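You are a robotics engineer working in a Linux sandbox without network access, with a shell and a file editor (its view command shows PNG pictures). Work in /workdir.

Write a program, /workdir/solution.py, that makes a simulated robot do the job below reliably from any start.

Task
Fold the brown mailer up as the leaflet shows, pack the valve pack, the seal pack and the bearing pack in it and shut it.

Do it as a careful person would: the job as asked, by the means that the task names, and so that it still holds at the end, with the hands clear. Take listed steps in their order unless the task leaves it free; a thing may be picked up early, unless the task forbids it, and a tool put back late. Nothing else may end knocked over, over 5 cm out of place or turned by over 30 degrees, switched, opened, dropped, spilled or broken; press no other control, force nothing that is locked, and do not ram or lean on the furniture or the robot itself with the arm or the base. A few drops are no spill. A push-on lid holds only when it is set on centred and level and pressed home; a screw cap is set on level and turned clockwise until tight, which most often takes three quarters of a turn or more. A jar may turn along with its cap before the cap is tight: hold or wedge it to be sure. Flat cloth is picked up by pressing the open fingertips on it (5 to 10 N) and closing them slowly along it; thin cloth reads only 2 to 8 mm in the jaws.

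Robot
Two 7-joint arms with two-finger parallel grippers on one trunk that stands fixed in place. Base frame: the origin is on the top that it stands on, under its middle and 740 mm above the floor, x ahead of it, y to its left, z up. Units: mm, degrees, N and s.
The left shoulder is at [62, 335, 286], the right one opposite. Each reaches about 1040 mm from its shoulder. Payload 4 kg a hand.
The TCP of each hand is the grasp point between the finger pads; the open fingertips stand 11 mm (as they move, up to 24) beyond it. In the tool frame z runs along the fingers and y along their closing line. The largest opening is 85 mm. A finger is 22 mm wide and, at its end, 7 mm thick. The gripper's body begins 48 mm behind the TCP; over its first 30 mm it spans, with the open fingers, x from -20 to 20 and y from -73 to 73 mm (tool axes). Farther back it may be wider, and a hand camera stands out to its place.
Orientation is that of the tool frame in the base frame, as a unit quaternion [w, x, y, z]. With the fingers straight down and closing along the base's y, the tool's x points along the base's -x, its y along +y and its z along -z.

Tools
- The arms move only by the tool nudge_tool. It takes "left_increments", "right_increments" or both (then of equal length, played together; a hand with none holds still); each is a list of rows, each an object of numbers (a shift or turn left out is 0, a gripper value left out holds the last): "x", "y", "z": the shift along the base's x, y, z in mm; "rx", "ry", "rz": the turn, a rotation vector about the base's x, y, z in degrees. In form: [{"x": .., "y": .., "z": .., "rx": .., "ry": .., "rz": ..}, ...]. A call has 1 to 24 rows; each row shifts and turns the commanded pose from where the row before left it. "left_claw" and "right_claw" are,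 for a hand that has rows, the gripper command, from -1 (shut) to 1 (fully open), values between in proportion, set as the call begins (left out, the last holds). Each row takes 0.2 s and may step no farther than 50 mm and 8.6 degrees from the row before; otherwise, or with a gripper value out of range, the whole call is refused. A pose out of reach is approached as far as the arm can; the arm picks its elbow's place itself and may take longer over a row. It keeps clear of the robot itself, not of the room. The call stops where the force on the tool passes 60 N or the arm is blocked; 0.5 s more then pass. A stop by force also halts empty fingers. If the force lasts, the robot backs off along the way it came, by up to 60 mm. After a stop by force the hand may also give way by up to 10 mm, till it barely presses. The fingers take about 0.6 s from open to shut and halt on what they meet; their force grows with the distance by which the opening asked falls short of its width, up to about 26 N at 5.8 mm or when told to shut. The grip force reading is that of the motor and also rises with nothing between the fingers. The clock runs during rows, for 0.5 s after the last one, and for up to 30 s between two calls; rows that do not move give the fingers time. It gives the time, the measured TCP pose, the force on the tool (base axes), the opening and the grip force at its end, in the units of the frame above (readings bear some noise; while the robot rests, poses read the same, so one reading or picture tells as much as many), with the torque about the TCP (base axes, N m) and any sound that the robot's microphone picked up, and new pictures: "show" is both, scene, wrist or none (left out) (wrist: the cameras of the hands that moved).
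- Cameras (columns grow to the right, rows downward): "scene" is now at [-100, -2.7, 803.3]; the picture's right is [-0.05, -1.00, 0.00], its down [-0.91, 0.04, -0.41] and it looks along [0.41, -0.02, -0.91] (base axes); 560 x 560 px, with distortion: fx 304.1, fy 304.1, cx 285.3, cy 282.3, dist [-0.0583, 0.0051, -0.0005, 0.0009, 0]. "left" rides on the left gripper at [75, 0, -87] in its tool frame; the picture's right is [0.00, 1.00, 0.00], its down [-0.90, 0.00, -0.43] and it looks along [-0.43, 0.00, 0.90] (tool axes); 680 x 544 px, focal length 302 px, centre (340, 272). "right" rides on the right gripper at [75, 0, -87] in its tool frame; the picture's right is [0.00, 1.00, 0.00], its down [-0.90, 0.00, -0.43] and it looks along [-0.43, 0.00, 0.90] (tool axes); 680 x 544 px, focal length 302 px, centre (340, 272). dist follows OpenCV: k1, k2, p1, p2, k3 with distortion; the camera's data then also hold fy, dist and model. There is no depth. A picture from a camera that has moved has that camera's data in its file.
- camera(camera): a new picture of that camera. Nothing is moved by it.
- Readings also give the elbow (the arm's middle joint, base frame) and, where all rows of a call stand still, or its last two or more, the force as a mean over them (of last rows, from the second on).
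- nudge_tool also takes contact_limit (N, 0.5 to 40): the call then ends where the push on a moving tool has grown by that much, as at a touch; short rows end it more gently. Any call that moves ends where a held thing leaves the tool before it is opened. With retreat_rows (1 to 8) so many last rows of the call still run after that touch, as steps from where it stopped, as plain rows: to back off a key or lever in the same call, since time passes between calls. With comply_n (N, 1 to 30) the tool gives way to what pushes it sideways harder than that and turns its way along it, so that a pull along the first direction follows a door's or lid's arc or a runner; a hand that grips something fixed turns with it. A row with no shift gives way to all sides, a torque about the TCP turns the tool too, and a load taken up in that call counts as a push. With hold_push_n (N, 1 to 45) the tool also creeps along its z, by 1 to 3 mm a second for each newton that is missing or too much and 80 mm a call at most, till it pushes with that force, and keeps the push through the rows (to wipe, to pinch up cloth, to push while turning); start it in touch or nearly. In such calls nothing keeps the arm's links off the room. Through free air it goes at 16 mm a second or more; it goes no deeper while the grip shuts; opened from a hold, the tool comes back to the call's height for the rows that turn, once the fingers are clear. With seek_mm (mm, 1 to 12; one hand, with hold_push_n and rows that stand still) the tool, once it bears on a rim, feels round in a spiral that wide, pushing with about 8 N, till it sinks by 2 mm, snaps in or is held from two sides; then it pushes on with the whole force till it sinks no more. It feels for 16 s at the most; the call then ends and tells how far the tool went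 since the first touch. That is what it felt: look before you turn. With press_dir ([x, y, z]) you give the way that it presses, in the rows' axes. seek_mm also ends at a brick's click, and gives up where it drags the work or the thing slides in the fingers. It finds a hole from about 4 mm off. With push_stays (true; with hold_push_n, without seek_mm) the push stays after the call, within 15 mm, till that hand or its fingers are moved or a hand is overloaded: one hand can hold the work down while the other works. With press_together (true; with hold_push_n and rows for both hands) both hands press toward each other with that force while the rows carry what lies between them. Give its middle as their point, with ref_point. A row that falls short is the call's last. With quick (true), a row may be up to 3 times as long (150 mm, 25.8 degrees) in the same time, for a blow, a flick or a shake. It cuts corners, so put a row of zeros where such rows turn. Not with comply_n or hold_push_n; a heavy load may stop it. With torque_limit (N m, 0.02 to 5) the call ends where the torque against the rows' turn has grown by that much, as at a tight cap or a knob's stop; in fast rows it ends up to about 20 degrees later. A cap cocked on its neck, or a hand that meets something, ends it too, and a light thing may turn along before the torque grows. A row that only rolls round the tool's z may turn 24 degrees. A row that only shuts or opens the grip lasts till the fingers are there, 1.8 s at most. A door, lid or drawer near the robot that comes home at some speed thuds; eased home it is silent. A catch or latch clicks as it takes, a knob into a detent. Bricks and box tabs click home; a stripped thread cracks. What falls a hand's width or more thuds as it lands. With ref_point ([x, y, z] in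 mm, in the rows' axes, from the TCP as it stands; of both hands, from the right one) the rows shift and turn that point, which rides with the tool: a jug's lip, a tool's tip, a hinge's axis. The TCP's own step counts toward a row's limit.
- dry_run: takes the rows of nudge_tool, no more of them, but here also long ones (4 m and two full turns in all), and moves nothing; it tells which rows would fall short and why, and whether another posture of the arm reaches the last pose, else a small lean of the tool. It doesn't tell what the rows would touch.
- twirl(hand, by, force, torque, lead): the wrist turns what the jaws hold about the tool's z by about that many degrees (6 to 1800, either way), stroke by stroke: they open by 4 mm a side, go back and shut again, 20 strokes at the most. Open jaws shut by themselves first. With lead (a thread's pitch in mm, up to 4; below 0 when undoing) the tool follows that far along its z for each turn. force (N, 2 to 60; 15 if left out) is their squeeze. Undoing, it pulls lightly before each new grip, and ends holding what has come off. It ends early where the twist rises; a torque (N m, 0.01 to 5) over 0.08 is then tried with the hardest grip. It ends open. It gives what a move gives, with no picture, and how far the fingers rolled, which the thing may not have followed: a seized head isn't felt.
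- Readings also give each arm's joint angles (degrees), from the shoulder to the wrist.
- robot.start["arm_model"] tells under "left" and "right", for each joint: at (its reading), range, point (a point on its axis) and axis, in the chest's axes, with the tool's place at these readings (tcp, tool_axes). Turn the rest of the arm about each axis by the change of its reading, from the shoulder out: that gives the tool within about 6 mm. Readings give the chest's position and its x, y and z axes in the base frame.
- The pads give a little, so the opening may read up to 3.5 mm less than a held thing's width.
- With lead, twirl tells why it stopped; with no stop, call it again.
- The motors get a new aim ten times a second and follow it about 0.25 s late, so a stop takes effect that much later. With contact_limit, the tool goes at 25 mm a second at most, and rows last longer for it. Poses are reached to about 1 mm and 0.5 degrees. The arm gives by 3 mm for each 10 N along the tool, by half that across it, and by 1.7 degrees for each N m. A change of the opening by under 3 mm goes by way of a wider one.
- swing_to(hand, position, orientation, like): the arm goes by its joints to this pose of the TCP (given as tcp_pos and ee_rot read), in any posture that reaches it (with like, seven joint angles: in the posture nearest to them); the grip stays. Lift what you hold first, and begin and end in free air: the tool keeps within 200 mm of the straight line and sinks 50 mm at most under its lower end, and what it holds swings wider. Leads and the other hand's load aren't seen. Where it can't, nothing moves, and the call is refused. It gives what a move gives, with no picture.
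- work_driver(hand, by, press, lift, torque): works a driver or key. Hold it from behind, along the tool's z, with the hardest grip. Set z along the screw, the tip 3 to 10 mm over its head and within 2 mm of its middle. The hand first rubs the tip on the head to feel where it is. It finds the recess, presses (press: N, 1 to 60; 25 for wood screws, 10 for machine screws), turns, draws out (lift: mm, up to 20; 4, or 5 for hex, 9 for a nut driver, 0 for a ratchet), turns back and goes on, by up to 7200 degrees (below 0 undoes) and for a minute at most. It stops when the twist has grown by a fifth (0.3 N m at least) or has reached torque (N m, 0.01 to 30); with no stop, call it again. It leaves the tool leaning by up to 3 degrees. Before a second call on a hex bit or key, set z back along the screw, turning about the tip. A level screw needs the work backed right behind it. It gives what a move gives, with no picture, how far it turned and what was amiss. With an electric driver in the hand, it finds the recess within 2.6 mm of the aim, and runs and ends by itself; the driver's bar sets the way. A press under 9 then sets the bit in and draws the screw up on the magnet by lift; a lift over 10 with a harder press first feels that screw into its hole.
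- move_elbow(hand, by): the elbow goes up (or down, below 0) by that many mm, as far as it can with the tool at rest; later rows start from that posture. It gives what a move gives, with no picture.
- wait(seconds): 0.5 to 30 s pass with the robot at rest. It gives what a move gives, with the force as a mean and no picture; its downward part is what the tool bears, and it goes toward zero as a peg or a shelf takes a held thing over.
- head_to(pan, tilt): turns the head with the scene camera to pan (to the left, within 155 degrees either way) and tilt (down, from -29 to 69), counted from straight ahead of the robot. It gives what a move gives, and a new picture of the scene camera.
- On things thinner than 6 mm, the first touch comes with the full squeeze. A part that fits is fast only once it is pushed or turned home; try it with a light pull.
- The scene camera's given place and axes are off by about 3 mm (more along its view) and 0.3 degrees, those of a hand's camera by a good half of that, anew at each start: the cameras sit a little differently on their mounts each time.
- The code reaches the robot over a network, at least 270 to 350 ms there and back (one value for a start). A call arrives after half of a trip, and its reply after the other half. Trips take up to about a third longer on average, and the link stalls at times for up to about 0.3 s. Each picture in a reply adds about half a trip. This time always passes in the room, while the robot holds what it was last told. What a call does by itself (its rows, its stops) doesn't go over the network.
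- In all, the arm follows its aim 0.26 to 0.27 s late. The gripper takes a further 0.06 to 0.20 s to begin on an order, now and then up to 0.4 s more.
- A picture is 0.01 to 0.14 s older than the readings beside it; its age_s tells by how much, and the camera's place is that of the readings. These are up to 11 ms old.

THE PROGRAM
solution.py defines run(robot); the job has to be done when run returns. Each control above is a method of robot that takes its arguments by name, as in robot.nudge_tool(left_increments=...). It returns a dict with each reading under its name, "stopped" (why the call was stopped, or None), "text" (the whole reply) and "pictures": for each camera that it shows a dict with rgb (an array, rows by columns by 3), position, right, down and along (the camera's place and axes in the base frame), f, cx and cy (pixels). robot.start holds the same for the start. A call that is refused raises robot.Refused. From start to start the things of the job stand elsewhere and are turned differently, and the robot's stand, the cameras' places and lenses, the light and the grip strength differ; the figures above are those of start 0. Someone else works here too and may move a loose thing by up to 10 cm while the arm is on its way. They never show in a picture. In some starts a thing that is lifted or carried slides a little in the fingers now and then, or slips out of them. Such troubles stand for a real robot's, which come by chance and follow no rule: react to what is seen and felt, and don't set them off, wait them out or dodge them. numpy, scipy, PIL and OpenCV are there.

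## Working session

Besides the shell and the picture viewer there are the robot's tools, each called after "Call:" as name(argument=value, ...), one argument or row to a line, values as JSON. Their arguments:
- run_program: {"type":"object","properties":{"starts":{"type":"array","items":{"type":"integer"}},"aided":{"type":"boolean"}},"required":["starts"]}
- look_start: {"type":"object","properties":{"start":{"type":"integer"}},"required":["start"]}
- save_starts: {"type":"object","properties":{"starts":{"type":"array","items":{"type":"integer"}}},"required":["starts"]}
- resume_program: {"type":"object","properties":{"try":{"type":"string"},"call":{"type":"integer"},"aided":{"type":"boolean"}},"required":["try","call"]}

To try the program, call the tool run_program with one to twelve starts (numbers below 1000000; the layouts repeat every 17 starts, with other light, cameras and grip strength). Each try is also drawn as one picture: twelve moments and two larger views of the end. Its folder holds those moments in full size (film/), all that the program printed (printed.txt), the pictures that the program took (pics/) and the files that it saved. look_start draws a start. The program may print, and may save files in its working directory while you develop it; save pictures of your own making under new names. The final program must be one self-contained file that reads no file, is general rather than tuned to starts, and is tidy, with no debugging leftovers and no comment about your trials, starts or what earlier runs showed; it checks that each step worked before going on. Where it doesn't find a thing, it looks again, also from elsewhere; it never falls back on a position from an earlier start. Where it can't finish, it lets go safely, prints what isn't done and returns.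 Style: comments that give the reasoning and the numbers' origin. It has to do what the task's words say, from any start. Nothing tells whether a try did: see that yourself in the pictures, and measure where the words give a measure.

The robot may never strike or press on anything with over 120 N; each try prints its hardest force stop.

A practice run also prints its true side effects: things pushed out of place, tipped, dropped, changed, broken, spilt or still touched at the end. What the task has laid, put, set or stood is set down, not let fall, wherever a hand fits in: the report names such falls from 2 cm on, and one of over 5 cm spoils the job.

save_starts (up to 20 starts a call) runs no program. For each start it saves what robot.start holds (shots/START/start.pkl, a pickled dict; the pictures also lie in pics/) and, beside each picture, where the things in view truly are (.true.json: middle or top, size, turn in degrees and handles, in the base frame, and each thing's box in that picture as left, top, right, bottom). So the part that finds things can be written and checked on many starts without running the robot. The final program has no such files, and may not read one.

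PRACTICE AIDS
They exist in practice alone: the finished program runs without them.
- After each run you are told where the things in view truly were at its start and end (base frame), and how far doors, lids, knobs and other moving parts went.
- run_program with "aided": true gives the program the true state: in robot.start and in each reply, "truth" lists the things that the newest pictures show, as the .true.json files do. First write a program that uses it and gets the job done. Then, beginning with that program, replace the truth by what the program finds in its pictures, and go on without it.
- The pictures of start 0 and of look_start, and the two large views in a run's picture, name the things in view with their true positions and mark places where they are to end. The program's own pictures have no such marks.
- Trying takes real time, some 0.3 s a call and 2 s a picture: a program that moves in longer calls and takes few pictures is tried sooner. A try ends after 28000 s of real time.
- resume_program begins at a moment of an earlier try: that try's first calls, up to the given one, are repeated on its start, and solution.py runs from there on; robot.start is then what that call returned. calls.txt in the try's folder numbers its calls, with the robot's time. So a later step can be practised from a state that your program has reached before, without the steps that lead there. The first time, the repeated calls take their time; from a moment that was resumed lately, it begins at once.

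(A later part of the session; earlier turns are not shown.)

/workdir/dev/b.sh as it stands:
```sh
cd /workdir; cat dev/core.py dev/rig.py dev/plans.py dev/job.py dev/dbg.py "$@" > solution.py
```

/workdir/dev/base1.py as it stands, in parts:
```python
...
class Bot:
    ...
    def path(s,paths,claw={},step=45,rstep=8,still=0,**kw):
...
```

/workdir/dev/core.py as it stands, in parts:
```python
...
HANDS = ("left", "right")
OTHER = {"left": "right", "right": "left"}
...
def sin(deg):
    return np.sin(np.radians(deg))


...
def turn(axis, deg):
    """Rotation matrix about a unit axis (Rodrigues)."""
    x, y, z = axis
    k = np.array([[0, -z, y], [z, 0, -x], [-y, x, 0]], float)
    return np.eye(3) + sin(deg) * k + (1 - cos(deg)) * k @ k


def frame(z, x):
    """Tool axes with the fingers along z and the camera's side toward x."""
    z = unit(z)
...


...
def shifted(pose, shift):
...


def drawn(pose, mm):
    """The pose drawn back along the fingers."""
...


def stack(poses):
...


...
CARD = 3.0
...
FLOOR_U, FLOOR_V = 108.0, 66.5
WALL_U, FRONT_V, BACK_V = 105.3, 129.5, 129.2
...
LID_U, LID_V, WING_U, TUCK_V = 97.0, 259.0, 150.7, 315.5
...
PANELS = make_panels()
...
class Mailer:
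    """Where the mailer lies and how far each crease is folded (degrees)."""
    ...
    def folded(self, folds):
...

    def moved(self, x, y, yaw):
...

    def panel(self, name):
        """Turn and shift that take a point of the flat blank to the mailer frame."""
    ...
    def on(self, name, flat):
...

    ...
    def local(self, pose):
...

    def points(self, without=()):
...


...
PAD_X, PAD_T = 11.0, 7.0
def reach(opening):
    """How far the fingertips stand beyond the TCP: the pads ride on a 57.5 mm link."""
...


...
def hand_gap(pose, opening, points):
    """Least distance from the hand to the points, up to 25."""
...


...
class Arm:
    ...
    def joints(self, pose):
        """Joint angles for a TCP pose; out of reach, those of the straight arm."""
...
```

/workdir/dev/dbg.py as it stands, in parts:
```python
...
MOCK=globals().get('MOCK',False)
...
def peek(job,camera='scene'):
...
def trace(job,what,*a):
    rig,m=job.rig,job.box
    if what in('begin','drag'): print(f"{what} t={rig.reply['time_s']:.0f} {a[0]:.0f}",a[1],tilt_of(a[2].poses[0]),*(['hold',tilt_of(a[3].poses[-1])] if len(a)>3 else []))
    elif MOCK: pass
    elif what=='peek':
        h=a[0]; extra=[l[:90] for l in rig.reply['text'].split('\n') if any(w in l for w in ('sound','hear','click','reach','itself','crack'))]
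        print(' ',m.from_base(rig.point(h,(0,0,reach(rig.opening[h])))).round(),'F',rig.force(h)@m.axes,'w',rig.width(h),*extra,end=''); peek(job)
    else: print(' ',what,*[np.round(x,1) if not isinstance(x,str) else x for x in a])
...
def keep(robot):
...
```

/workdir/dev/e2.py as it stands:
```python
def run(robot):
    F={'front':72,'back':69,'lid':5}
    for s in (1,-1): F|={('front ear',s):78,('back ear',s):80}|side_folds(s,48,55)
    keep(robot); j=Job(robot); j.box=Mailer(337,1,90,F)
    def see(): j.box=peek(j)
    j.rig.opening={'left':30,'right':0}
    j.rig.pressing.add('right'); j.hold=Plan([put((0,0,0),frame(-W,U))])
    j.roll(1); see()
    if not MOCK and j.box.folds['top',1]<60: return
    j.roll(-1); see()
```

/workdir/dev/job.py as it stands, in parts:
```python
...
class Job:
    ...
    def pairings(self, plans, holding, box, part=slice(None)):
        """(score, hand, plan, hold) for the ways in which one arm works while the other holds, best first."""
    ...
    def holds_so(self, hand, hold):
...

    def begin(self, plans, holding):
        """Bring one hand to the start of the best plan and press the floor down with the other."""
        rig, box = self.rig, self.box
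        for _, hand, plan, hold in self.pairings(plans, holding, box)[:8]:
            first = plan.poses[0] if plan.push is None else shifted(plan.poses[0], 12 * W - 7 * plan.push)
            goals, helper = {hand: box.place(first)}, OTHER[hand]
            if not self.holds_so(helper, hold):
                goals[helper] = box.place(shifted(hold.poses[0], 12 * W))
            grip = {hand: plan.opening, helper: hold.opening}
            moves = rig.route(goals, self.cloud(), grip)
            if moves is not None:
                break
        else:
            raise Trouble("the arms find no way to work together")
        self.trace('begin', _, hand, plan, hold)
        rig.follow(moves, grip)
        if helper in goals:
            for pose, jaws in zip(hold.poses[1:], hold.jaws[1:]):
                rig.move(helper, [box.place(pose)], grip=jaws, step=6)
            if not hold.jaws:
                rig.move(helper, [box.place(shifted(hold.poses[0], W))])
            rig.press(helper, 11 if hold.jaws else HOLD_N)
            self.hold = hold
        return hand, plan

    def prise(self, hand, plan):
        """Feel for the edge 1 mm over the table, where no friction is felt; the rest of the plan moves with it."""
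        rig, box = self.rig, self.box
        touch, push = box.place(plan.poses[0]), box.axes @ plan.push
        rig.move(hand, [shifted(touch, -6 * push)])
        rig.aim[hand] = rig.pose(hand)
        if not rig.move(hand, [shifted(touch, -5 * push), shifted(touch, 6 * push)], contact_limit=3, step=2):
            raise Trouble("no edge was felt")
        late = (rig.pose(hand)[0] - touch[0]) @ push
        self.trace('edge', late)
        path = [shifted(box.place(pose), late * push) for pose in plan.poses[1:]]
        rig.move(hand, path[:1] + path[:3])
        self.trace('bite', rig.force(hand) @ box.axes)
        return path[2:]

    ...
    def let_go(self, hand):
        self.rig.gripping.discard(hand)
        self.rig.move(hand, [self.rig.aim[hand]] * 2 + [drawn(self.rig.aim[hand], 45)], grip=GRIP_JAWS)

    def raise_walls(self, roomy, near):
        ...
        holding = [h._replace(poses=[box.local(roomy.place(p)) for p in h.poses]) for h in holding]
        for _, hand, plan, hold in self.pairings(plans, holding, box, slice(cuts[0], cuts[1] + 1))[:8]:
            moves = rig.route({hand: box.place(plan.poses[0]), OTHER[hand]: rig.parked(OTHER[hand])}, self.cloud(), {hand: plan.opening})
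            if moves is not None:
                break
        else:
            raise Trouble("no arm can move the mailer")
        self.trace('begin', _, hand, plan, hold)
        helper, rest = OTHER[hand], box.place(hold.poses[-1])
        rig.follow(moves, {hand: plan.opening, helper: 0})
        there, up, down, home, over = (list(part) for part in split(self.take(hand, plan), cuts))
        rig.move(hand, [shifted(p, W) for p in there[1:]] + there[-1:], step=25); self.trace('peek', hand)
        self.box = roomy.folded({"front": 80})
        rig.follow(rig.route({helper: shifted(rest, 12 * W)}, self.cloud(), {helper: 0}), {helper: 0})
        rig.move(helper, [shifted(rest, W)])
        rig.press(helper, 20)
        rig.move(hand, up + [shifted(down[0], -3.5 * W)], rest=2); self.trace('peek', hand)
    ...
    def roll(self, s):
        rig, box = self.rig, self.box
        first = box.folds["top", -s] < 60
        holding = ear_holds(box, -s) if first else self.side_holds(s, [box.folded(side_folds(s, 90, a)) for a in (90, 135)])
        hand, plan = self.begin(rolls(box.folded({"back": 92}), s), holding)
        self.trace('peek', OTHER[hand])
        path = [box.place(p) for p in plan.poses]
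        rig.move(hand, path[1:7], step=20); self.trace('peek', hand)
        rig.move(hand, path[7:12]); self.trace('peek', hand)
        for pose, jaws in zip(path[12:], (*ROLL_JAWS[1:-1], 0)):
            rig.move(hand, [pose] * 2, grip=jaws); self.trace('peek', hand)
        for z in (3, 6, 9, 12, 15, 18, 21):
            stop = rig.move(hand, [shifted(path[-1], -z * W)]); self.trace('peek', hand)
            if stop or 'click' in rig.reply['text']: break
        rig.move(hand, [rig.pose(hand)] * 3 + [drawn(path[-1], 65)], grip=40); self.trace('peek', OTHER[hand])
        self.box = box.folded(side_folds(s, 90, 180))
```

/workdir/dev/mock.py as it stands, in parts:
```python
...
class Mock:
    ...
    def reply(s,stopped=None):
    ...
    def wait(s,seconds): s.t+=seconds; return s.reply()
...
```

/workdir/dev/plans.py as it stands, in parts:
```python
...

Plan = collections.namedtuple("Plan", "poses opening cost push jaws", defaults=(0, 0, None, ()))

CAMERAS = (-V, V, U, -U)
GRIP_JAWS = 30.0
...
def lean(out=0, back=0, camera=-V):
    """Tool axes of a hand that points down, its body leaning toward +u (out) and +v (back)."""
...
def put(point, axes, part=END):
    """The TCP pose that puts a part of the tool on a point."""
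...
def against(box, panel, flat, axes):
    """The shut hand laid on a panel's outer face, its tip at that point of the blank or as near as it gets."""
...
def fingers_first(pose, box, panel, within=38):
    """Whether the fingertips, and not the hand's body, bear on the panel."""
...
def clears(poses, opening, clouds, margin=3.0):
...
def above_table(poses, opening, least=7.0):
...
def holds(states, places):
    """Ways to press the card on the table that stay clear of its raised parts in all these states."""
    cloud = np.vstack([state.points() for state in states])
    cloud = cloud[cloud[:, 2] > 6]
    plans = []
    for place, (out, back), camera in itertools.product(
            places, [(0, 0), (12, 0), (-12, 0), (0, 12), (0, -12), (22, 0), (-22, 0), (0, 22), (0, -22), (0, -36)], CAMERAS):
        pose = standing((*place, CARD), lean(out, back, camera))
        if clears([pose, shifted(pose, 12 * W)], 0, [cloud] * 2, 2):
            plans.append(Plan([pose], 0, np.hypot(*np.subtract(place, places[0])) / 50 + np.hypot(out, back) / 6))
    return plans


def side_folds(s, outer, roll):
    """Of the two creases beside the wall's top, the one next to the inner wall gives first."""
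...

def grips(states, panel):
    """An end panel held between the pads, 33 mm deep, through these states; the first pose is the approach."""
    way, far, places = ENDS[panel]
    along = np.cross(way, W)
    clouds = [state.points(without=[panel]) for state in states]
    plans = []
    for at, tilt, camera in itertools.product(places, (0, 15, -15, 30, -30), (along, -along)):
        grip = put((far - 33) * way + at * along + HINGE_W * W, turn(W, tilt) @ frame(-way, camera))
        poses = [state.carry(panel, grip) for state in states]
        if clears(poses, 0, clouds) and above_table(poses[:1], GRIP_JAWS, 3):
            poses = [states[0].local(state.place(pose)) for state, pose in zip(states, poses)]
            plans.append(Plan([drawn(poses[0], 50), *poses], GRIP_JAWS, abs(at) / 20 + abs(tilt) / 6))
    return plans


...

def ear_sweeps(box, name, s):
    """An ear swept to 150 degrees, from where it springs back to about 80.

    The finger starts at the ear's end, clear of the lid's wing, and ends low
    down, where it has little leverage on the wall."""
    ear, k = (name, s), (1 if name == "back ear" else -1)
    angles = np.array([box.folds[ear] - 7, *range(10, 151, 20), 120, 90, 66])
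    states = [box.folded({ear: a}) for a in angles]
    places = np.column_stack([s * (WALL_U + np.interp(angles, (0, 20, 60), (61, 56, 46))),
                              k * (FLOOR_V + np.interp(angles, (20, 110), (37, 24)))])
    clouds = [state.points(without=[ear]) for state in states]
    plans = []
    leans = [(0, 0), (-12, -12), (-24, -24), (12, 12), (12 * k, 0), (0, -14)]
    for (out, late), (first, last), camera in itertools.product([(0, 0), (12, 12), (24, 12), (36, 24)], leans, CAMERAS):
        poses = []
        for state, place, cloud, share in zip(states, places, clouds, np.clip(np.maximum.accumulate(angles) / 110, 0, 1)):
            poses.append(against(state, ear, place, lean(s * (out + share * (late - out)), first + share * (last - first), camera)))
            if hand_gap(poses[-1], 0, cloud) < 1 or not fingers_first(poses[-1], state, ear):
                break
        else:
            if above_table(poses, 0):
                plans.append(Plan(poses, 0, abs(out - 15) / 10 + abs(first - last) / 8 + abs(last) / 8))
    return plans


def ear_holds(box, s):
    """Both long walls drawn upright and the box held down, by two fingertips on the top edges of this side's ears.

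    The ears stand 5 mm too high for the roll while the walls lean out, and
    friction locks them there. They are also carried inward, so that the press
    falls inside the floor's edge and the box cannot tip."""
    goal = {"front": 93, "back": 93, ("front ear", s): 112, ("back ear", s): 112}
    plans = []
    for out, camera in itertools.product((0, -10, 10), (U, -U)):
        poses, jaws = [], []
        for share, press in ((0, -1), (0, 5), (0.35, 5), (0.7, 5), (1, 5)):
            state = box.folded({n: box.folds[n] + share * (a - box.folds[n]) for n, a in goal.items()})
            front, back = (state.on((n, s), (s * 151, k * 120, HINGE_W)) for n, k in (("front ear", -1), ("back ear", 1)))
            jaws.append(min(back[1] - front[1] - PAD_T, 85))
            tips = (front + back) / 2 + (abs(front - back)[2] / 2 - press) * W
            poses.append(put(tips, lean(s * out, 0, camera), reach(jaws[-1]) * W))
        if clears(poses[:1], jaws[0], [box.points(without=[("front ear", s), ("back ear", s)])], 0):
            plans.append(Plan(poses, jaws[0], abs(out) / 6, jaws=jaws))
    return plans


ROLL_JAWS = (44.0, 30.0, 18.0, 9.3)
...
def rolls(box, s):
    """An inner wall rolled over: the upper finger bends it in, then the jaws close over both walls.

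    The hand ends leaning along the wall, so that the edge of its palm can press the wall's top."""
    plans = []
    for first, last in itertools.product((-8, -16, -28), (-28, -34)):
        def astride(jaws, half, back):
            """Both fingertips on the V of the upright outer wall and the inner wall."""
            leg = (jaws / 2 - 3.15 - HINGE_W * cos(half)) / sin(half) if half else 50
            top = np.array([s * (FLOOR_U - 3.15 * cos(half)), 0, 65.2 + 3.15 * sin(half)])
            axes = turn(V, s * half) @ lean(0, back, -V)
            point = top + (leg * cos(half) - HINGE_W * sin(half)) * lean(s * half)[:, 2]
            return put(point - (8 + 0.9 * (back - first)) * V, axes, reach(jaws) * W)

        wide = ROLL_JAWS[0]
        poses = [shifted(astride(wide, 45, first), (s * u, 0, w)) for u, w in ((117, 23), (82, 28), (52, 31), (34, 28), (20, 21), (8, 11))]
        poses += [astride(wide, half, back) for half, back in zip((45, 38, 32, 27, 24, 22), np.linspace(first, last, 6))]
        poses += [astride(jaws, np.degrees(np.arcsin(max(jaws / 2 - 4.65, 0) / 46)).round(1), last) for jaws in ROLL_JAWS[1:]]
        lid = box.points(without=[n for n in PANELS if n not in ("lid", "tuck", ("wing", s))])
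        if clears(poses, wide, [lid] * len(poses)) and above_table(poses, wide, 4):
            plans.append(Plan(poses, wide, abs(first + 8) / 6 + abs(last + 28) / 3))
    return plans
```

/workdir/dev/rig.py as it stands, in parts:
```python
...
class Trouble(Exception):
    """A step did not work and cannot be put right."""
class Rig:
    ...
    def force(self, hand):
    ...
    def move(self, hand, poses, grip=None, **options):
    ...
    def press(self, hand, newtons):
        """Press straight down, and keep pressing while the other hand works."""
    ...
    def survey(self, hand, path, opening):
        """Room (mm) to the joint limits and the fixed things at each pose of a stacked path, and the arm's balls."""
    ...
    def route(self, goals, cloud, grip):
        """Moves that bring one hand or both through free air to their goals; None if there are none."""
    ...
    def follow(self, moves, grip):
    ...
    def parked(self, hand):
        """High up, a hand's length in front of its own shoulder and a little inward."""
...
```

Call:
resume_program(
  try="030_start12",
  call=137,
  aided=true,
)

```text
start 12: the program ran to its end; ended at 314 s after 35 calls; force stops 0; side effects: spares mailer left front ear is still touched; spares mailer right inner is still touched; spares mailer lid is still touched; spares mailer left back ear is still touched; picture: runs/035_start12/film.png
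truly, at the start (base frame, mm): brown mailer middle [265.0, -62.0, 2.0], turned 105.0 degrees; valve pack middle [279.0, -392.0, 10.0], turned 102.0 degrees; brown mailer inside top [262.0, -63.0, 3.0], turned 105.0 degrees; seal pack middle [171.0, -310.0, 9.0], turned 112.0 degrees; bearing pack middle [71.0, 183.0, 9.0], turned 96.0 degrees; brown mailer left inner wall middle [320.0, -264.0, 2.0], turned to 0.0 degrees (shut 90.0, open 0.0); brown mailer front wall middle [360.0, -36.0, 2.0], turned to 0.0 degrees (shut 90.0, open 0.0); brown mailer left front ear middle [394.0, -167.0, 2.0], turned to -0.0 degrees (shut 90.0, open 0.0); brown mailer left wall top middle [311.0, -231.0, 2.0], turned to 0.0 degrees (shut 90.0, open 0.0); brown mailer left outer wall middle [302.0, -197.0, 2.0], turned to 0.0 degrees (shut 90.0, open 0.0); brown mailer right front ear middle [324.0, 93.0, 2.0], turned to -0.0 degrees (shut 90.0, open 0.0); brown mailer left back ear middle [207.0, -217.0, 2.0], turned to 0.0 degrees (shut 90.0, open 0.0)
truly, at the end (base frame, mm): brown mailer middle [338.0, 2.0, 2.0], turned 89.0 degrees; valve pack middle [279.0, -392.0, 10.0], turned 102.0 degrees; brown mailer inside top [334.0, 2.0, 3.0], turned 89.0 degrees; seal pack middle [171.0, -310.0, 9.0], turned 112.0 degrees; bearing pack middle [71.0, 183.0, 9.0], turned 96.0 degrees; brown mailer right inner wall middle [340.0, 111.0, 66.0], turned to 79.6 degrees (shut 90.0, open 0.0); brown mailer left front ear middle [372.0, -98.0, 31.0], turned to 101.4 degrees (shut 90.0, open 0.0); brown mailer left back ear middle [300.0, -96.0, 31.0], turned to 101.9 degrees (shut 90.0, open 0.0); brown mailer right wall top middle [341.0, 142.0, 59.0], turned to 35.3 degrees (shut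 90.0, open 0.0); brown mailer left outer wall middle [335.0, -128.0, 25.0], turned to 47.6 degrees (shut 90.0, open 0.0); brown mailer left inner wall middle [335.0, -146.0, 83.0], turned to 55.3 degrees (shut 90.0, open 0.0); brown mailer right front ear middle [375.0, 106.0, 31.0], turned to 89.1 degrees (shut 90.0, open 0.0); brown mailer left wall top middle [335.0, -151.0, 51.0], turned to 0.6 degrees (shut 90.0, open 0.0); brown mailer right outer wall middle [340.0, 126.0, 29.0], turned to 59.1 degrees (shut 90.0, open 0.0); brown mailer right back ear middle [304.0, 108.0, 31.0], turned to 88.7 degrees (shut 90.0, open 0.0); brown mailer left lid wing middle [271.0, -118.0, 131.0], turned to 0.0 degrees (shut 90.0, open 0.0)
truly, parts that move: brown mailer left inner wall turns from 90 (shut) to 0 (open) degrees: 0 at the start, 0 to 55.4 on the way, 55.3 at the end; brown mailer front wall turns from 90 (shut) to 0 (open) degrees: 0 at the start, 0 to 92 on the way, 92 at the end; brown mailer left front ear turns from 90 (shut) to 0 (open) degrees: -0 at the start, -0 to 101.4 on the way, 101.4 at the end; brown mailer left wall top turns from 90 (shut) to 0 (open) degrees: 0 at the start, 0 to 0.7 on the way, 0.6 at the end; brown mailer left outer wall turns from 90 (shut) to 0 (open) degrees: 0 at the start, 0 to 47.9 on the way, 47.6 at the end; brown mailer right front ear turns from 90 (shut) to 0 (open) degrees: -0 at the start, -0 to 90.1 on the way, 89.1 at the end; brown mailer left back ear turns from 90 (shut) to 0 (open) degrees: 0 at the start, 0 to 101.9 on the way, 101.9 at the end; brown mailer right inner wall turns from 90 (shut) to 0 (open) degrees: 54.7 at the start, 54.6 to 140.2 on the way, 79.6 at the end
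begin t=271 26 left lean(45,-8,-v)@[209.  -8.  77.] hold lean(-0,-0,-u)@[-88.   0.  47.]
  [-86.  -0.  48.] F [0.8 0.3 8.7] w 39.1   T X=337 back=89 front=91 i+=55 i-=55 lid=2 o+=43 o-=48 yaw=90
  [95. -8. 57.] F [-0.2  1.3  1.8] w 44.6   T be+=90 fe+=90 front=92 i+=87 o+=87 t+=6
  [90. 10. 28.] F [-0.3 -0.2  1.4] w 44.6   T X=336 i+=128 t+=9
  [94. 10. 24.] F [-1.3  1.3  2. ] w 31.1   T i+=140 o+=90 t+=11
  [99. 10. 21.] F [-4.2  1.4  2.5] w 20.8   T i+=131 t+=34
  [105.   9.  18.] F [-2.6  0.9  6.4] w 9.2   T i+=122 t+=57
  [105.   9.  18.] F [ 0.7  0.6 14.9] w 9.2   T i+=121 t+=58
  [105.   9.  18.] F [ 1.1  2.4 18.9] w 9.2   T 
  [105.   9.  18.] F [ 1.   2.  25.9] w 9.2   T i+=120 t+=60
  [105.   9.  15.] F [ 1.6  1.9 27.5] w 9.2   T back=91
  [104.   9.  12.] F [ 1.6  2.5 28. ] w 9.2   T i+=118 t+=61
  [105.   9.  10.] F [ 2.9  2.  30.9] w 9.2   T 
  [105.   8.  10.] F [ 1.9  3.1 37.3] w 9.2   T i+=116 t+=64
  [-86.  -1.  44.] F [ 0.1 -1.3 10.2] w 39.9   T X=338 Y=2 i+=80 o+=59 t+=35 w+=-1 yaw=89
   T
```

```bash
cd /workdir; python3 - <<'E'
s=open('dev/plans.py').read()
s=s.replace("(-28, -34)):","(-36, -40)):").replace("abs(last + 28)","abs(last + 36)").replace("(8 + 0.9 * (back - first))","(8 + 0.8 * (back - first))")
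open('dev/plans.py','w').write(s)
s=open('dev/job.py').read()
s=s.replace("""        for z in (3, 6, 9, 12, 15, 18, 21):
            stop = rig.move(hand, [shifted(path[-1], -z * W)]); self.trace('peek', hand)
""","""        rig.move(hand, [path[-1]] * 2, grip=7.5); self.trace('peek', hand); print(rig.reply[hand + '_gripper_force'])
        for z in (6, 10, 14, 18, 22, 25, 28, 31):
            stop = rig.move(hand, [shifted(path[-1], -z * W)]); self.trace('peek', hand)
""").replace("if stop or 'click' in rig.reply['text']: break","if stop or 'click' in rig.reply['text'] or rig.force(hand)[2] > 52: break")
s=s.replace("[drawn(path[-1], 65)], grip=40)","[shifted(path[-1], 65 * W)], grip=40)")
open('dev/job.py','w').write(s)
E
sh dev/b.sh dev/e2.py; FROM=dev/s030.pkl python3 dev/mock.py 12 2>&1 | grep -v '^ '
```

```text
begin t=271 26 left lean(45,-8,-v)@[209.  -8.  77.] hold lean(-0,-0,-u)@[-88.   0.  47.]
0.0
begin t=34 23 right lean(-45,-8,-v)@[-209.   -8.   77.] hold lean(-0,-0,-v)@[45. 20.  3.]
17.4
start 12 sim 65 calls 43 pics 2 cpu 2.7
```

Call:
resume_program(
  try="030_start12",
  call=137,
  aided=true,
)

```text
start 12: the program ran to its end; ended at 349 s after 59 calls; force stops 0; side effects: spares mailer is still touched; picture: runs/036_start12/film.png
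truly, at the start (base frame, mm): brown mailer middle [265.0, -62.0, 2.0], turned 105.0 degrees; valve pack middle [279.0, -392.0, 10.0], turned 102.0 degrees; brown mailer inside top [262.0, -63.0, 3.0], turned 105.0 degrees; seal pack middle [171.0, -310.0, 9.0], turned 112.0 degrees; bearing pack middle [71.0, 183.0, 9.0], turned 96.0 degrees; brown mailer left inner wall middle [320.0, -264.0, 2.0], turned to 0.0 degrees (shut 90.0, open 0.0); brown mailer front wall middle [360.0, -36.0, 2.0], turned to 0.0 degrees (shut 90.0, open 0.0); brown mailer left front ear middle [394.0, -167.0, 2.0], turned to -0.0 degrees (shut 90.0, open 0.0); brown mailer left wall top middle [311.0, -231.0, 2.0], turned to 0.0 degrees (shut 90.0, open 0.0); brown mailer left outer wall middle [302.0, -197.0, 2.0], turned to 0.0 degrees (shut 90.0, open 0.0); brown mailer right front ear middle [324.0, 93.0, 2.0], turned to -0.0 degrees (shut 90.0, open 0.0); brown mailer left back ear middle [207.0, -217.0, 2.0], turned to 0.0 degrees (shut 90.0, open 0.0)
truly, at the end (base frame, mm): brown mailer middle [322.0, 1.0, 2.0], turned 91.0 degrees; valve pack middle [279.0, -392.0, 10.0], turned 102.0 degrees; brown mailer inside top [318.0, 1.0, 3.0], turned 91.0 degrees; seal pack middle [171.0, -310.0, 9.0], turned 112.0 degrees; bearing pack middle [71.0, 183.0, 9.0], turned 96.0 degrees; brown mailer left wall top middle [324.0, -104.0, 65.0], turned to 84.8 degrees (shut 90.0, open 0.0); brown mailer right inner wall middle [321.0, 103.0, 33.0], turned to 87.8 degrees (shut 90.0, open 0.0); brown mailer right outer wall middle [321.0, 110.0, 33.0], turned to 89.6 degrees (shut 90.0, open 0.0); brown mailer left inner wall middle [324.0, -100.0, 34.0], turned to 94.5 degrees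 (shut 90.0, open 0.0); brown mailer left outer wall middle [324.0, -107.0, 33.0], turned to 89.6 degrees (shut 90.0, open 0.0); brown mailer right back ear middle [284.0, 106.0, 32.0], turned to 89.6 degrees (shut 90.0, open 0.0); brown mailer left front ear middle [360.0, -103.0, 31.0], turned to 89.6 degrees (shut 90.0, open 0.0); brown mailer right wall top middle [321.0, 106.0, 64.0], turned to 91.6 degrees (shut 90.0, open 0.0); brown mailer right front ear middle [357.0, 107.0, 31.0], turned to 89.6 degrees (shut 90.0, open 0.0); brown mailer back wall middle [255.0, 0.0, 33.0], turned to 89.3 degrees (shut 90.0, open 0.0); brown mailer front wall middle [388.0, 2.0, 33.0], turned to 91.2 degrees (shut 90.0, open 0.0)
truly, parts that move: brown mailer left inner wall turns from 90 (shut) to 0 (open) degrees: 0 at the start, 0 to 135.8 on the way, 94.5 at the end; brown mailer front wall turns from 90 (shut) to 0 (open) degrees: 0 at the start, 0 to 92 on the way, 91.2 at the end; brown mailer left front ear turns from 90 (shut) to 0 (open) degrees: -0 at the start, -0 to 89.6 on the way, 89.6 at the end; brown mailer left wall top turns from 90 (shut) to 0 (open) degrees: 0 at the start, 0 to 84.8 on the way, 84.8 at the end; brown mailer left outer wall turns from 90 (shut) to 0 (open) degrees: 0 at the start, 0 to 89.6 on the way, 89.6 at the end; brown mailer right front ear turns from 90 (shut) to 0 (open) degrees: -0 at the start, -0 to 90.1 on the way, 89.6 at the end; brown mailer left back ear turns from 90 (shut) to 0 (open) degrees: 0 at the start, 0 to 0 on the way, 0 at the end; brown mailer right inner wall turns from 90 (shut) to 0 (open) degrees: 54.7 at the start, 54.6 to 139.4 on the way, 87.8 at the end
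begin t=271 26 left lean(45,-8,-v)@[209.  -8.  77.] hold lean(-0,-0,-u)@[-88.   0.  47.]
  [-86.  -2.  52.] F [-1.5 -1.6 11.8] w 36.3   T X=337 back=90 front=92 i+=55 i-=55 o+=44 o-=48 yaw=90
  [94. -8. 56.] F [0.6 1.7 2.5] w 44.3   T be+=90 fe+=90 i+=87 o+=89 t+=6
  [90. 13. 28.] F [ 0.8 -0.8  1.9] w 44.6   T X=336 i+=128 t+=9
  [94. 14. 23.] F [0.5 0.  3.6] w 30.8   T i+=139 o+=90 t+=13
  [98. 14. 21.] F [-2.4 -0.6  1.9] w 21.2   T i+=131 t+=34
  [104.  14.  18.] F [-1.4  0.9  7.2] w 9.5   T i+=123 t+=56
  [104.  14.  18.] F [-1.  -0.1  0.8] w 9.5   T i+=121 t+=58
5.2
  [104.  14.  16.] F [-0.   2.9 16.8] w 8.8   T i+=119 t+=60
  [104.  13.  15.] F [ 0.6  3.5 24.9] w 8.8   T i+=112 t+=68
  [104.  13.  14.] F [ 2.5  4.8 33.5] w 8.8   T i+=111 t+=69
  [104.  12.  13.] F [ 4.2  5.4 39.7] w 8.8   T i+=110 t+=71
  [104.  11.  11.] F [0.9 0.9 2.1] w 9.8 heard: click, click   T i+=88 t+=93
  [-87.  -2.  51.] F [-1.6 -0.6 10.1] w 36.3   T t+=92
   T 
begin t=312 23 right lean(-45,-8,-v)@[-209.   -8.   77.] hold lean(-0,-0,-v)@[45. 20.  3.]
  [45. 19.  2.] F [ 8.1  5.7 39.5] w 0.0   T X=322 Y=2 lid=4 o-=47 yaw=91
  [-93. -10.  57.] F [-0.1  0.1  2.7] w 45.2   T i-=87 t-=6
  [-89.  13.  27.] F [ 0.5 -1.   1.6] w 45.2   T i-=129 t-=9
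  [-94.  13.  23.] F [0.5 0.4 0.5] w 30.5   T i-=136 t-=18
  [-98.  13.  21.] F [ 3.1 -0.9  3.4] w 20.3   T i-=130 t-=37
  [-103.   13.   18.] F [ 2.8 -1.5  8.1] w 9.0   T Y=1 i-=122 t-=58
  [-103.   13.   18.] F [ 0.7 -0.2  0. ] w 9.6   T i-=120 t-=59
5.5
  [-104.   12.   16.] F [ 1.5 -0.1 16.9] w 9.2   T i-=119 t-=61
  [-104.   12.   14.] F [ 0.1  1.  20.9] w 9.5   T i-=103 t-=77
  [-104.   12.   13.] F [-0.   1.7 28.8] w 9.5 heard: click, click   T i-=100 t-=80
  [44. 19.  2.] F [ 4.7  5.7 37.9] w 0.0   T i-=94 t-=85
   T
```

```bash
cd /workdir
python3 - <<'E'
s=open('dev/plans.py').read()
s=s.replace('"poses opening cost push jaws", defaults=(0, 0, None, ()))','"poses opening cost push jaws newtons", defaults=(0, 0, None, (), 0))')
s=s.replace("""        if clears([pose, shifted(pose, 12 * W)], 0, [cloud] * 2, 2):
            plans.append(Plan([pose], 0, np.hypot(*np.subtract(place, places[0])) / 50 + np.hypot(out, back) / 6))
""","""        poses = [shifted(pose, 12 * W), shifted(pose, W)]
        if clears(poses, 0, [cloud] * 2, 2):
            cost = np.hypot(*np.subtract(place, places[0])) / 50 + np.hypot(out, back) / 6
            plans.append(Plan(poses, 0, cost, jaws=(0, 0), newtons=38))
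""")
s=s.replace("for share, press in ((0, -1), (0, 5),","for share, press in ((0, -13), (0, 5),").replace("abs(out) / 6, jaws=jaws))","abs(out) / 6, jaws=jaws, newtons=11))")
a=s.index("def ear_sweeps"); b=s.index("def ear_holds")
s=s[:a]+'''def sweeps(box, flap, angles, places, leans):
    """A flap swept round by the shut fingers. Leans are (out, back) at the start and at the end, and their cost."""
    s = flap[1]
    states = [box.folded({flap: a}) for a in angles]
    clouds = [state.points(without=[flap]) for state in states]
    plans = []
    for (first, last, cost), camera in itertools.product(leans, CAMERAS):
        poses = []
        for state, place, cloud, share in zip(states, places, clouds, np.clip(np.maximum.accumulate(angles) / 110, 0, 1)):
            out, back = np.add(first, share * np.subtract(last, first))
            poses.append(against(state, flap, place, lean(s * out, back, camera)))
            if hand_gap(poses[-1], 0, cloud) < 1 or not fingers_first(poses[-1], state, flap):
                break
        else:
            if above_table(poses, 0):
                plans.append(Plan(poses, 0, cost))
    return plans


def ear_sweeps(box, name, s):
    """An ear swept to 150 degrees, from where it springs back to about 80.

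    The finger starts at the ear's end, clear of the lid's wing, and ends low
    down, where it has little leverage on the wall."""
    k = 1 if name == "back ear" else -1
    angles = np.array([box.folds[name, s] - 7, *range(10, 151, 20), 120, 90, 66])
    places = np.column_stack([s * (WALL_U + np.interp(angles, (0, 20, 60), (61, 56, 46))),
                              k * (FLOOR_V + np.interp(angles, (20, 110), (37, 24)))])
    leans = [((out, first), (late, last), abs(out - 15) / 10 + abs(first - last) / 8 + abs(last) / 8)
             for out, late in [(0, 0), (12, 12), (24, 12), (36, 24)]
             for first, last in [(0, 0), (-12, -12), (-24, -24), (12, 12), (12 * k, 0), (0, -14)]]
    return sweeps(box, (name, s), angles, places, leans)


def wing_sweeps(box, s):
    """A wing of the upright lid swept to 152 degrees; held there, it springs back to nearly a right angle."""
    angles = np.array([box.folds["wing", s] - 16, *range(12, 153, 20), 120, 90, 66])
    leans = [((out, first), (late, last), abs(out - 15) / 10 + abs(first - last) / 12)
             for out, late in [(0, 0), (15, 15), (30, 30), (15, 30), (30, 15)]
             for first, last in [(0, -20), (0, -35), (-12, -25), (-12, -40), (12, -20)]]
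    return sweeps(box, ("wing", s), angles, [(s * (LID_U + 41), BACK_V + 90)] * len(angles), leans)


'''+s[b:]
s+='''

def tuck_holds(box):
    """The upright lid held by its tuck flap and pressed down, so that the box stays put."""
    return [Plan([*plan.poses[:2], plan.poses[-1], plan.poses[-1]], GRIP_JAWS, plan.cost, jaws=(GRIP_JAWS,) * 2 + (0, 0), newtons=12)
            for plan in grips([box, box.folded({"lid": -3})], "tuck")]


def rim_holds(states):
    """The box pressed down on the outer edge of a side wall's top, beside the path of the lid."""
    cloud = np.vstack([state.points(without=[n for n in PANELS if n[0] in ("outer", "top", "inner")]) for state in states])
    plans = []
    for s, v, out, back in itertools.product((1, -1), (25, 0), (15, 24), (0, -15, 15)):
        axes = lean(s * out, back, s * U)
        corner = axes @ (-PAD_X, 0, 0)
        pose = put((s * 102.5, v, 66.7 + 6.5 * sin(out) + 7.5 * sin(abs(back))) - corner, axes)
        poses = [shifted(pose, 12 * W), shifted(pose, W)]
        if clears(poses, 0, [cloud[cloud[:, 2] > 68]] * 2, 2):
            plans.append(Plan(poses, 0, abs(back) / 6 + out / 10 - v / 10, jaws=(0, 0), newtons=15))
    return plans


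SHUT_JAWS = 37.0


def shut_states(box):
    """(lid, tuck) on the way: the tuck flap has to be bent past 103 degrees to pass the front wall."""
    lid, tuck = box.folds["lid"], box.folds["tuck"]
    way = [(lid - 6, tuck), (lid + 3, tuck + 6), (12, tuck + 11), (21, tuck + 12), (30, tuck + 13), (40, tuck + 16),
           (47, 82), (52, 98), (56, 114), (63, 114), (70, 114), (72, 104), (76, 100), (81, 96), (86, 92), (90, 90)]
    return [box.folded({"lid": a, "tuck": b}) for a, b in way]


def shuttings(box):
    """The lid shut with its corner between the open fingers: one bends the tuck flap in, the other presses the lid.

    Once the flap is behind the front wall, the hand rocks back over the second finger."""
    states = shut_states(box)
    half, tips = SHUT_JAWS / 2, reach(SHUT_JAWS)
    plans = []
    for u, out, most, camera in itertools.product((0, 30, -30), (0, 12, -12), (10, -2), (U, -U)):
        poses = []
        for state in states[:11]:
            back = 90 - state.folds["lid"] - np.degrees(np.arcsin(33 * sin(state.folds["tuck"]) / SHUT_JAWS))
            axes = turn(U, -min(back, most)) @ lean(out, 0, camera)
            side = np.sign(axes[1, 1])
            ends = np.array([(x, -side * (half + y), tips) for x in (-PAD_X, PAD_X) for y in (0, PAD_T)])
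            normal = state.panel("tuck")[0][:, 2]
            depth = ends @ axes.T @ normal
            poses.append(put(state.on("tuck", (u, LID_V + 33, 0)) - (depth.max() - depth[::2].mean()) * normal, axes, ends[::2].mean(0)))
        rear = np.array([0, side * half, tips])
        on_lid = states[10].panel("lid")[0].T @ (poses[-1][0] + poses[-1][1] @ rear - states[10].panel("lid")[1])
        for state, back in zip(states[11:], (-15, 4, 8, 6, 0)):
            axes = turn(U, -back) @ lean(out, 0, camera)
            poses.append(put(state.on("lid", on_lid), axes, rear))
        plans.append(Plan([shifted(poses[0], 15 * W + 10 * V), *poses], SHUT_JAWS, abs(u) / 20 + abs(out) / 3 + (10 - most) / 6))
    return plans


# name: (length, width, height), place along the box and the hand's lean there.
# The knuckles are wider than the room beside the side walls, so the outer two
# packs are set down on their inner edge; the narrowest goes between them last.
PACKS = {"valve pack": ((85, 40, 20), -58, 20), "seal pack": ((60, 45, 17), 57, -20), "bearing pack": ((75, 35, 17), -1, 0)}
'''
s=s.replace("""def grips(states, panel):""","""def grips(states, panel, tilts=(0, 15, -15, 30, -30)):""").replace("itertools.product(places, (0, 15, -15, 30, -30), (along, -along))","itertools.product(places, tilts, (along, -along))")
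open('dev/plans.py','w').write(s)

s=open('dev/job.py').read()
a=s.index("    def begin("); b=s.index("    def prise(")
s=s[:a]+'''    def begin(self, plans, holding):
        """Bring one hand to the start of the best plan and hold the mailer down with the other."""
        rig, box = self.rig, self.box
        for _, hand, plan, hold in self.pairings(plans, holding, box)[:8]:
            first = plan.poses[0] if plan.push is None else shifted(plan.poses[0], 12 * W - 7 * plan.push)
            goals, helper = {hand: box.place(first)}, OTHER[hand]
            if not self.holds_so(helper, hold):
                goals[helper] = box.place(hold.poses[0])
            for h in rig.gripping & set(goals):
                self.let_go(h)
            grip = {hand: plan.opening, helper: hold.opening}
            moves = rig.route(goals, self.cloud(), grip)
            if moves is not None:
                break
        else:
            raise Trouble("the arms find no way to work together")
        self.trace('begin', _, hand, plan, hold)
        rig.follow(moves, grip)
        if helper in goals:
            for pose, jaws in zip(hold.poses[1:], hold.jaws[1:]):
                rig.move(helper, [box.place(pose)], grip=jaws, step=15)
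            if hold.jaws[-1] < hold.jaws[0] == GRIP_JAWS:
                rig.gripping.add(helper)
            rig.press(helper, hold.newtons); self.trace('peek', helper)
            self.hold = hold
        return hand, plan

'''+s[b:]
a=s.index("        rig.move(hand, path[1:7], step=20)")
s=s[:a]+'''        rig.move(hand, path[1:7], step=20)
        rig.move(hand, path[7:12])
        for pose, jaws in zip(path[12:], (*ROLL_JAWS[1:-1], 0)):
            rig.move(hand, [pose] * 2, grip=jaws)
        self.trace('peek', hand)
        clicks = 0
        for jaws in (8.5, 12, 7, 11):
            rig.move(hand, [rig.aim[hand]], grip=jaws, rest=8, hold_push_n=42, press_dir=[0, 0, -1]); self.trace('peek', hand)
            clicks += rig.reply["text"].count("click")
            if clicks >= 2 or MOCK:
                break
        rig.aim[hand] = rig.pose(hand)
        rig.move(hand, [shifted(rig.aim[hand], 12 * W)], grip=25)
        rig.move(hand, [shifted(rig.aim[hand], 62 * W - 10 * box.axes[:, 1])])
        self.box = box.folded({"front": 90, "back": 90, ("front ear", s): 90, ("back ear", s): 90} | side_folds(s, 90, 180))

    def fold_wing(self, s):
        rig, box = self.rig, self.box
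        hand, plan = self.begin(wing_sweeps(box, s), tuck_holds(box))
        path = [box.place(p) for p in plan.poses]
        rig.move(hand, path[1:5]); self.trace('peek', hand)
        rig.move(hand, path[5:-3]); self.trace('peek', hand)
        rig.reply = self.robot.wait(seconds=8); self.trace('peek', hand)
        rig.move(hand, path[-3:]); self.trace('peek', hand)
        self.box = box.folded({("wing", s): 87})

    def fold_tuck(self):
        rig, box = self.rig, self.box
        states = [box] + [box.folded({"tuck": a, "lid": -b}) for a, b in zip((*range(10, 111, 10), 90, 70, 55), (*np.linspace(2, 22, 11), 18, 14, 10))]
        hand, plan = self.begin(grips(states, "tuck", (0, 20, -20, 40, -40, 55, -55)), rim_holds(states[::4] + shut_states(states[-1])[::2]))
        path = self.take(hand, plan)
        rig.move(hand, path[1:-3], rest=3); self.trace('peek', hand)
        rig.move(hand, path[-3:])
        self.let_go(hand); self.trace('peek', hand)
        self.box = states[-1]

    def shut(self):
        rig, box = self.rig, self.box
        hand, plan = self.begin(shuttings(box), rim_holds(shut_states(box)[::2]))
        path = [box.place(p) for p in plan.poses]
        for a, b in ((1, 5), (5, 7), (7, 10), (10, 12), (12, 14), (14, 17)):
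            stop = rig.move(hand, path[a:b], step=15); self.trace('peek', hand)
            if stop: break
        else:
            rig.move(hand, path[-1:], rest=10, hold_push_n=12, press_dir=[0, 0, -1]); self.trace('peek', hand)
        rig.aim[hand] = rig.pose(hand)
        rig.move(hand, [shifted(rig.aim[hand], 50 * W)], step=15); self.trace('peek', hand)
        self.box = box.folded({"lid": 90, "tuck": 90})

    def pack(self, name, x, y, yaw):
        rig, box = self.rig, self.box
        (length, width, height), u, tilt = PACKS[name]
        wide, options = width + 24, []
        for hand, way, back in itertools.product(HANDS, (1, -1), (0, 15, 30)):
            grasp = put((0, 0, height - 9 + PAD_X * sin(back) / 2), lean(0, -back, -V), reach(width) * W)
            spin = turn(W, yaw - 90 * way)
            take = (spin @ grasp[0] + (x, y, 0), spin @ grasp[1])
            tip = turn(V, tilt)
            edge = np.array([np.sign(tilt) * width / 2, 0, 0])
            down = box.place((tip @ (grasp[0] - edge) + edge + (u, -3, CARD), tip @ grasp[1]))
            paths = [[shifted(take, 70 * W), take], [shifted(down, 85 * W), down]]
            room = min(rig.survey(hand, stack(path), wide)[0].min() for path in paths)
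            far = np.abs(rig.arms[hand].joints(take) - rig.arms[hand].joints(down)).max()
            options.append((min(room, 30) - back / 3 - far / 20, room, hand, paths))
        _, room, hand, ((over, take), (above, down)) = max(options, key=lambda o: o[0])
        print(name, hand, round(room), hand_gap(box.local(down), width + 10, box.points(without=["floor"])).round(1))
        rig.follow(rig.route({hand: over, OTHER[hand]: rig.parked(OTHER[hand])}, self.cloud(), {hand: wide}), {hand: wide})
        rig.move(hand, [take], step=30)
        rig.move(hand, [take] * 2, grip=0); self.trace('peek', hand)
        rig.move(hand, [over])
        rig.follow(rig.route({hand: above}, self.cloud(), {}), {})
        rig.move(hand, [shifted(down, 6 * W)], step=30); self.trace('peek', hand)
        rig.aim[hand] = rig.pose(hand)
        rig.move(hand, [shifted(down, -4 * W)], step=2, contact_limit=3); self.trace('peek', hand)
        rig.move(hand, [rig.aim[hand]] * 2 + [shifted(drawn(rig.aim[hand], 25), 60 * W)], grip=width + 10); self.trace('peek', hand)
'''
s=s.replace("""        self.rig.gripping.discard(hand)
""","""        self.rig.gripping.discard(hand)
        self.rig.aim[hand] = self.rig.pose(hand)
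""")
s=s.replace("helper, rest = OTHER[hand], box.place(hold.poses[-1])","helper, rest = OTHER[hand], shifted(box.place(hold.poses[-1]), -W)")
open('dev/job.py','w').write(s)
s=open('dev/dbg.py').read()
s=s.replace("""    ch={n:a""","""    now|={n[0]+k:t['centre'][i] for n,t in T.items() if n.endswith('pack') for i,k in enumerate('xyz')}
    ch={n:a""")
s=s.replace("for w in ('sound','hear','click','reach','itself','crack'))]","for w in ('sound','hear','click','reach','itself','crack'))]+[str(rig.reply['stopped'])[:70]]*bool(rig.reply['stopped'])")
open('dev/dbg.py','w').write(s)
E
cat > dev/e2.py <<'E'
def run(robot):
    F={'front':72,'back':69,'lid':2}
    for s in (1,-1): F|={('front ear',s):78,('back ear',s):80}|side_folds(s,48,55)
    keep(robot); j=Job(robot); j.box=Mailer(337,1,90,F)
    def see():
        b=peek(j); j.box=j.box.moved(b.x,b.y,b.yaw)
    j.rig.opening={'left':30,'right':0}
    j.rig.pressing.add('right'); j.hold=Plan([put((0,0,0),frame(-W,U))])
    j.roll(1); see()
    j.roll(-1); see()
    for n,p in {'valve pack':(279,-392,102),'seal pack':(171,-310,112),'bearing pack':(71,183,96)}.items():
        j.pack(n,*p); see()
    j.rig.follow(j.rig.route({h:j.rig.parked(h) for h in HANDS},j.cloud(),{}),{}); see()
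    print('MARK',j.box.x,j.box.y,j.box.yaw,j.rig.reply['time_s'])
    j.fold_wing(1); see()
    j.fold_wing(-1); see()
    j.fold_tuck(); see()
    j.shut(); see()
    j.rig.follow(j.rig.route({h:j.rig.parked(h) for h in HANDS},j.cloud(),{}),{}); see()
E
sh dev/b.sh dev/e2.py; FROM=dev/s030.pkl python3 dev/mock.py 12 2>&1 | grep -v '^ '; cat dev/mock.py; cat shots/12/pics/*scene.true.json | head -c 1500
```

```text
begin t=271 26 left lean(45,-8,-v)@[209.  -8.  77.] hold lean(-0,-0,-u)@[-88.   0.  47.]
begin t=26 22 right lean(-45,-8,-v)@[-209.   -8.   77.] hold lean(-0,-0,+u)@[ 70. -10.   4.]
valve pack right 35 14.1
seal pack left 55 9.4
Traceback (most recent call last):
TypeError: 'NoneType' object is not iterable
# offline stand-in for the robot: kinematics only
import os, pickle, json, numpy as np
from scipy.spatial.transform import Rotation
class Mock:
    class Refused(Exception): pass
    def __init__(s,n,ns):
        s.ns=ns; s.start=pickle.load(open(f'/workdir/shots/{n}/start.pkl','rb')); s.t=0; s.calls=0; s.pics=0
        T={}
        if os.environ.get('FROM'): s.start=pickle.load(open(os.environ['FROM'],'rb'))
        else:
         for c in ('scene','left','right'):
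            for t in json.load(open(f'/workdir/shots/{n}/pics/000_{c}.true.json'))['things']: T[t['name']]=t
         s.start['truth']=list(T.values())
        s.arms={h:ns['Arm'](s.start,h) for h in ('left','right')}
        s.P={}; s.w={'left':85,'right':85}
        for h in s.arms:
            w,x,y,z=s.start[h+'_ee_rot']; s.P[h]=(np.array(s.start[h+'_tcp_pos']),Rotation.from_quat([x,y,z,w]).as_matrix())
    def reply(s,stopped=None):
        r=dict(s.start); r['stopped']=stopped; r['text']=''; r['time_s']=s.t; s.calls+=1
        for h,(p,R) in s.P.items():
            x,y,z,w=Rotation.from_matrix(R).as_quat(); r[h+'_tcp_pos']=list(p); r[h+'_ee_rot']=[w,x,y,z]; r[h+'_gripper_width']=s.w[h]
            j=s.arms[h].joints(s.P[h])
            r[h+'_joint angles']=list(j)
        return r
    def nudge_tool(s,**k):
        n=0; worst={}
        for h in s.P:
            if h+'_claw' in k: s.w[h]=(k[h+'_claw']+1)*42.5
            n=max(n,len(k.get(h+'_increments',[])))
        assert 1<=n<=24
        stop=None
        if 'contact_limit' in k and getattr(s,'touch',True): n=max(1,int(n*.7)); stop='touch'
        for i in range(n):
            B={}
            for h in s.P:
                if h+'_increments' in k:
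                    r=k[h+'_increments'][i]; d=np.array([r.get(a,0) for a in ('x','y','z','rx','ry','rz')])
                    assert np.linalg.norm(d[:3])<=50 and np.linalg.norm(d[3:])<=8.6
                    s.P[h]=(s.P[h][0]+d[:3],Rotation.from_rotvec(d[3:],degrees=True).as_matrix()@s.P[h][1])
                j=s.arms[h].joints(s.P[h])
                sl=s.arms[h].slack(j)
                if sl<2: worst[h]=min(worst.get(h,(99,)),(round(sl),str(j.round())))
                B[h]=s.arms[h].balls(s.P[h],j,s.w[h])
                g=(s.ns['post_gap'](B[h][6:,:3])-B[h][6:,3]).min()
                if g<3: worst[h+' post']=min(worst.get(h+' post',(99,)),(round(g),))
            if len(B)==2:
                g=s.ns['ball_gap'](*B.values())
                if g<3: worst['arms']=min(worst.get('arms',(99,)),(round(g),))
        s.t+=n*.2+.9
        if worst: print('!! MOCK call',s.calls,worst)
        return s.reply(stop)
    def swing_to(s,hand,position,orientation,like=None):
        w,x,y,z=orientation; s.P[hand]=(np.array(position),Rotation.from_quat([x,y,z,w]).as_matrix()); s.t+=5; return s.reply()
    def wait(s,seconds): s.t+=seconds; return s.reply()
    def head_to(s,pan,tilt): s.t+=1.5; s.pics+=1; return s.reply()
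    def camera(s,camera): s.t+=.4; s.pics+=1; return s.reply()
if __name__=='__main__':
    import sys,time
    for n in sys.argv[1:]:
        ns={'MOCK':True}; exec(compile(open('/workdir/solution.py').read(),'solution.py','exec'),ns)
        m=Mock(int(n),ns); t=time.time(); ns['run'](m); print('start',n,'sim',round(m.t),'calls',m.calls,'pics',m.pics,'cpu',round(time.time()-t,1))
{"time_s": 0.0, "things": [{"name": "brown mailer", "centre": [265.0, -62.0, 2.0], "size": [216.0, 133.0, 3.0], "yaw": 105.0, "tilt": 0, "foot_top_z": [0.0, 3.0], "box": [226, 227, 314, 298]}, {"name": "valve pack", "centre": [279.0, -392.0, 10.0], "size": [85.0, 40.0, 20.0], "yaw": 102.0, "tilt": 0, "foot_top_z": [0.0, 20.0], "box": [360, 218, 392, 242]}, {"name": "brown mailer inside", "top": [262.0, -63.0, 3.0], "size": [172.0, 106.0], "yaw": 105.0}, {"name": "seal pack", "centre": [171.0, -310.0, 9.0], "size": [60.0, 45.0, 17.0], "yaw": 112.0, "tilt": 0, "foot_top_z": [0.0, 17.0], "box": [349, 256, 376, 281]}, {"name": "bearing pack", "centre": [71.0, 183.0, 9.0], "size": [75.0, 35.0, 17.0], "yaw": 96.0, "tilt": 0, "foot_top_z": [0.0, 17.0], "box": [179, 336, 212, 359]}, {"name": "brown mailer left inner wall", "centre": [320.0, -264.0, 2.0], "handles": [[326.0, -286.0, 2.0]], "moves": "turns", "axis": [-0.97, -0.26, 0.0], "pivot": [311.0, -234.0, 2.0], "now": 0.0, "shut_open": [90.0, 0.0], "box": [311, 210, 350, 250]}, {"name": "brown mailer front wall", "centre": [360.0, -36.0, 2.0], "moves": "turns", "axis": [0.26, -0.97, 0.0], "pivot": [330.0, -45.0, 2.0], "now": 0.0, "shut_open": [90.0, 0.0], "box": [218, 212, 289, 259]}, {"name": "brown mailer left front ear", "centre": [394.0, -167.0, 2.0], "handles": [[396.0, -192.0, 2.0]], "moves": "turns", "axis": [-0.97, -0.26, 0.0], "pivot": [388.0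, -138.0, 2.0], "now": -0.0, "shut_open": [90.0, 0.0], "box": [280, 208, 306, 22
```

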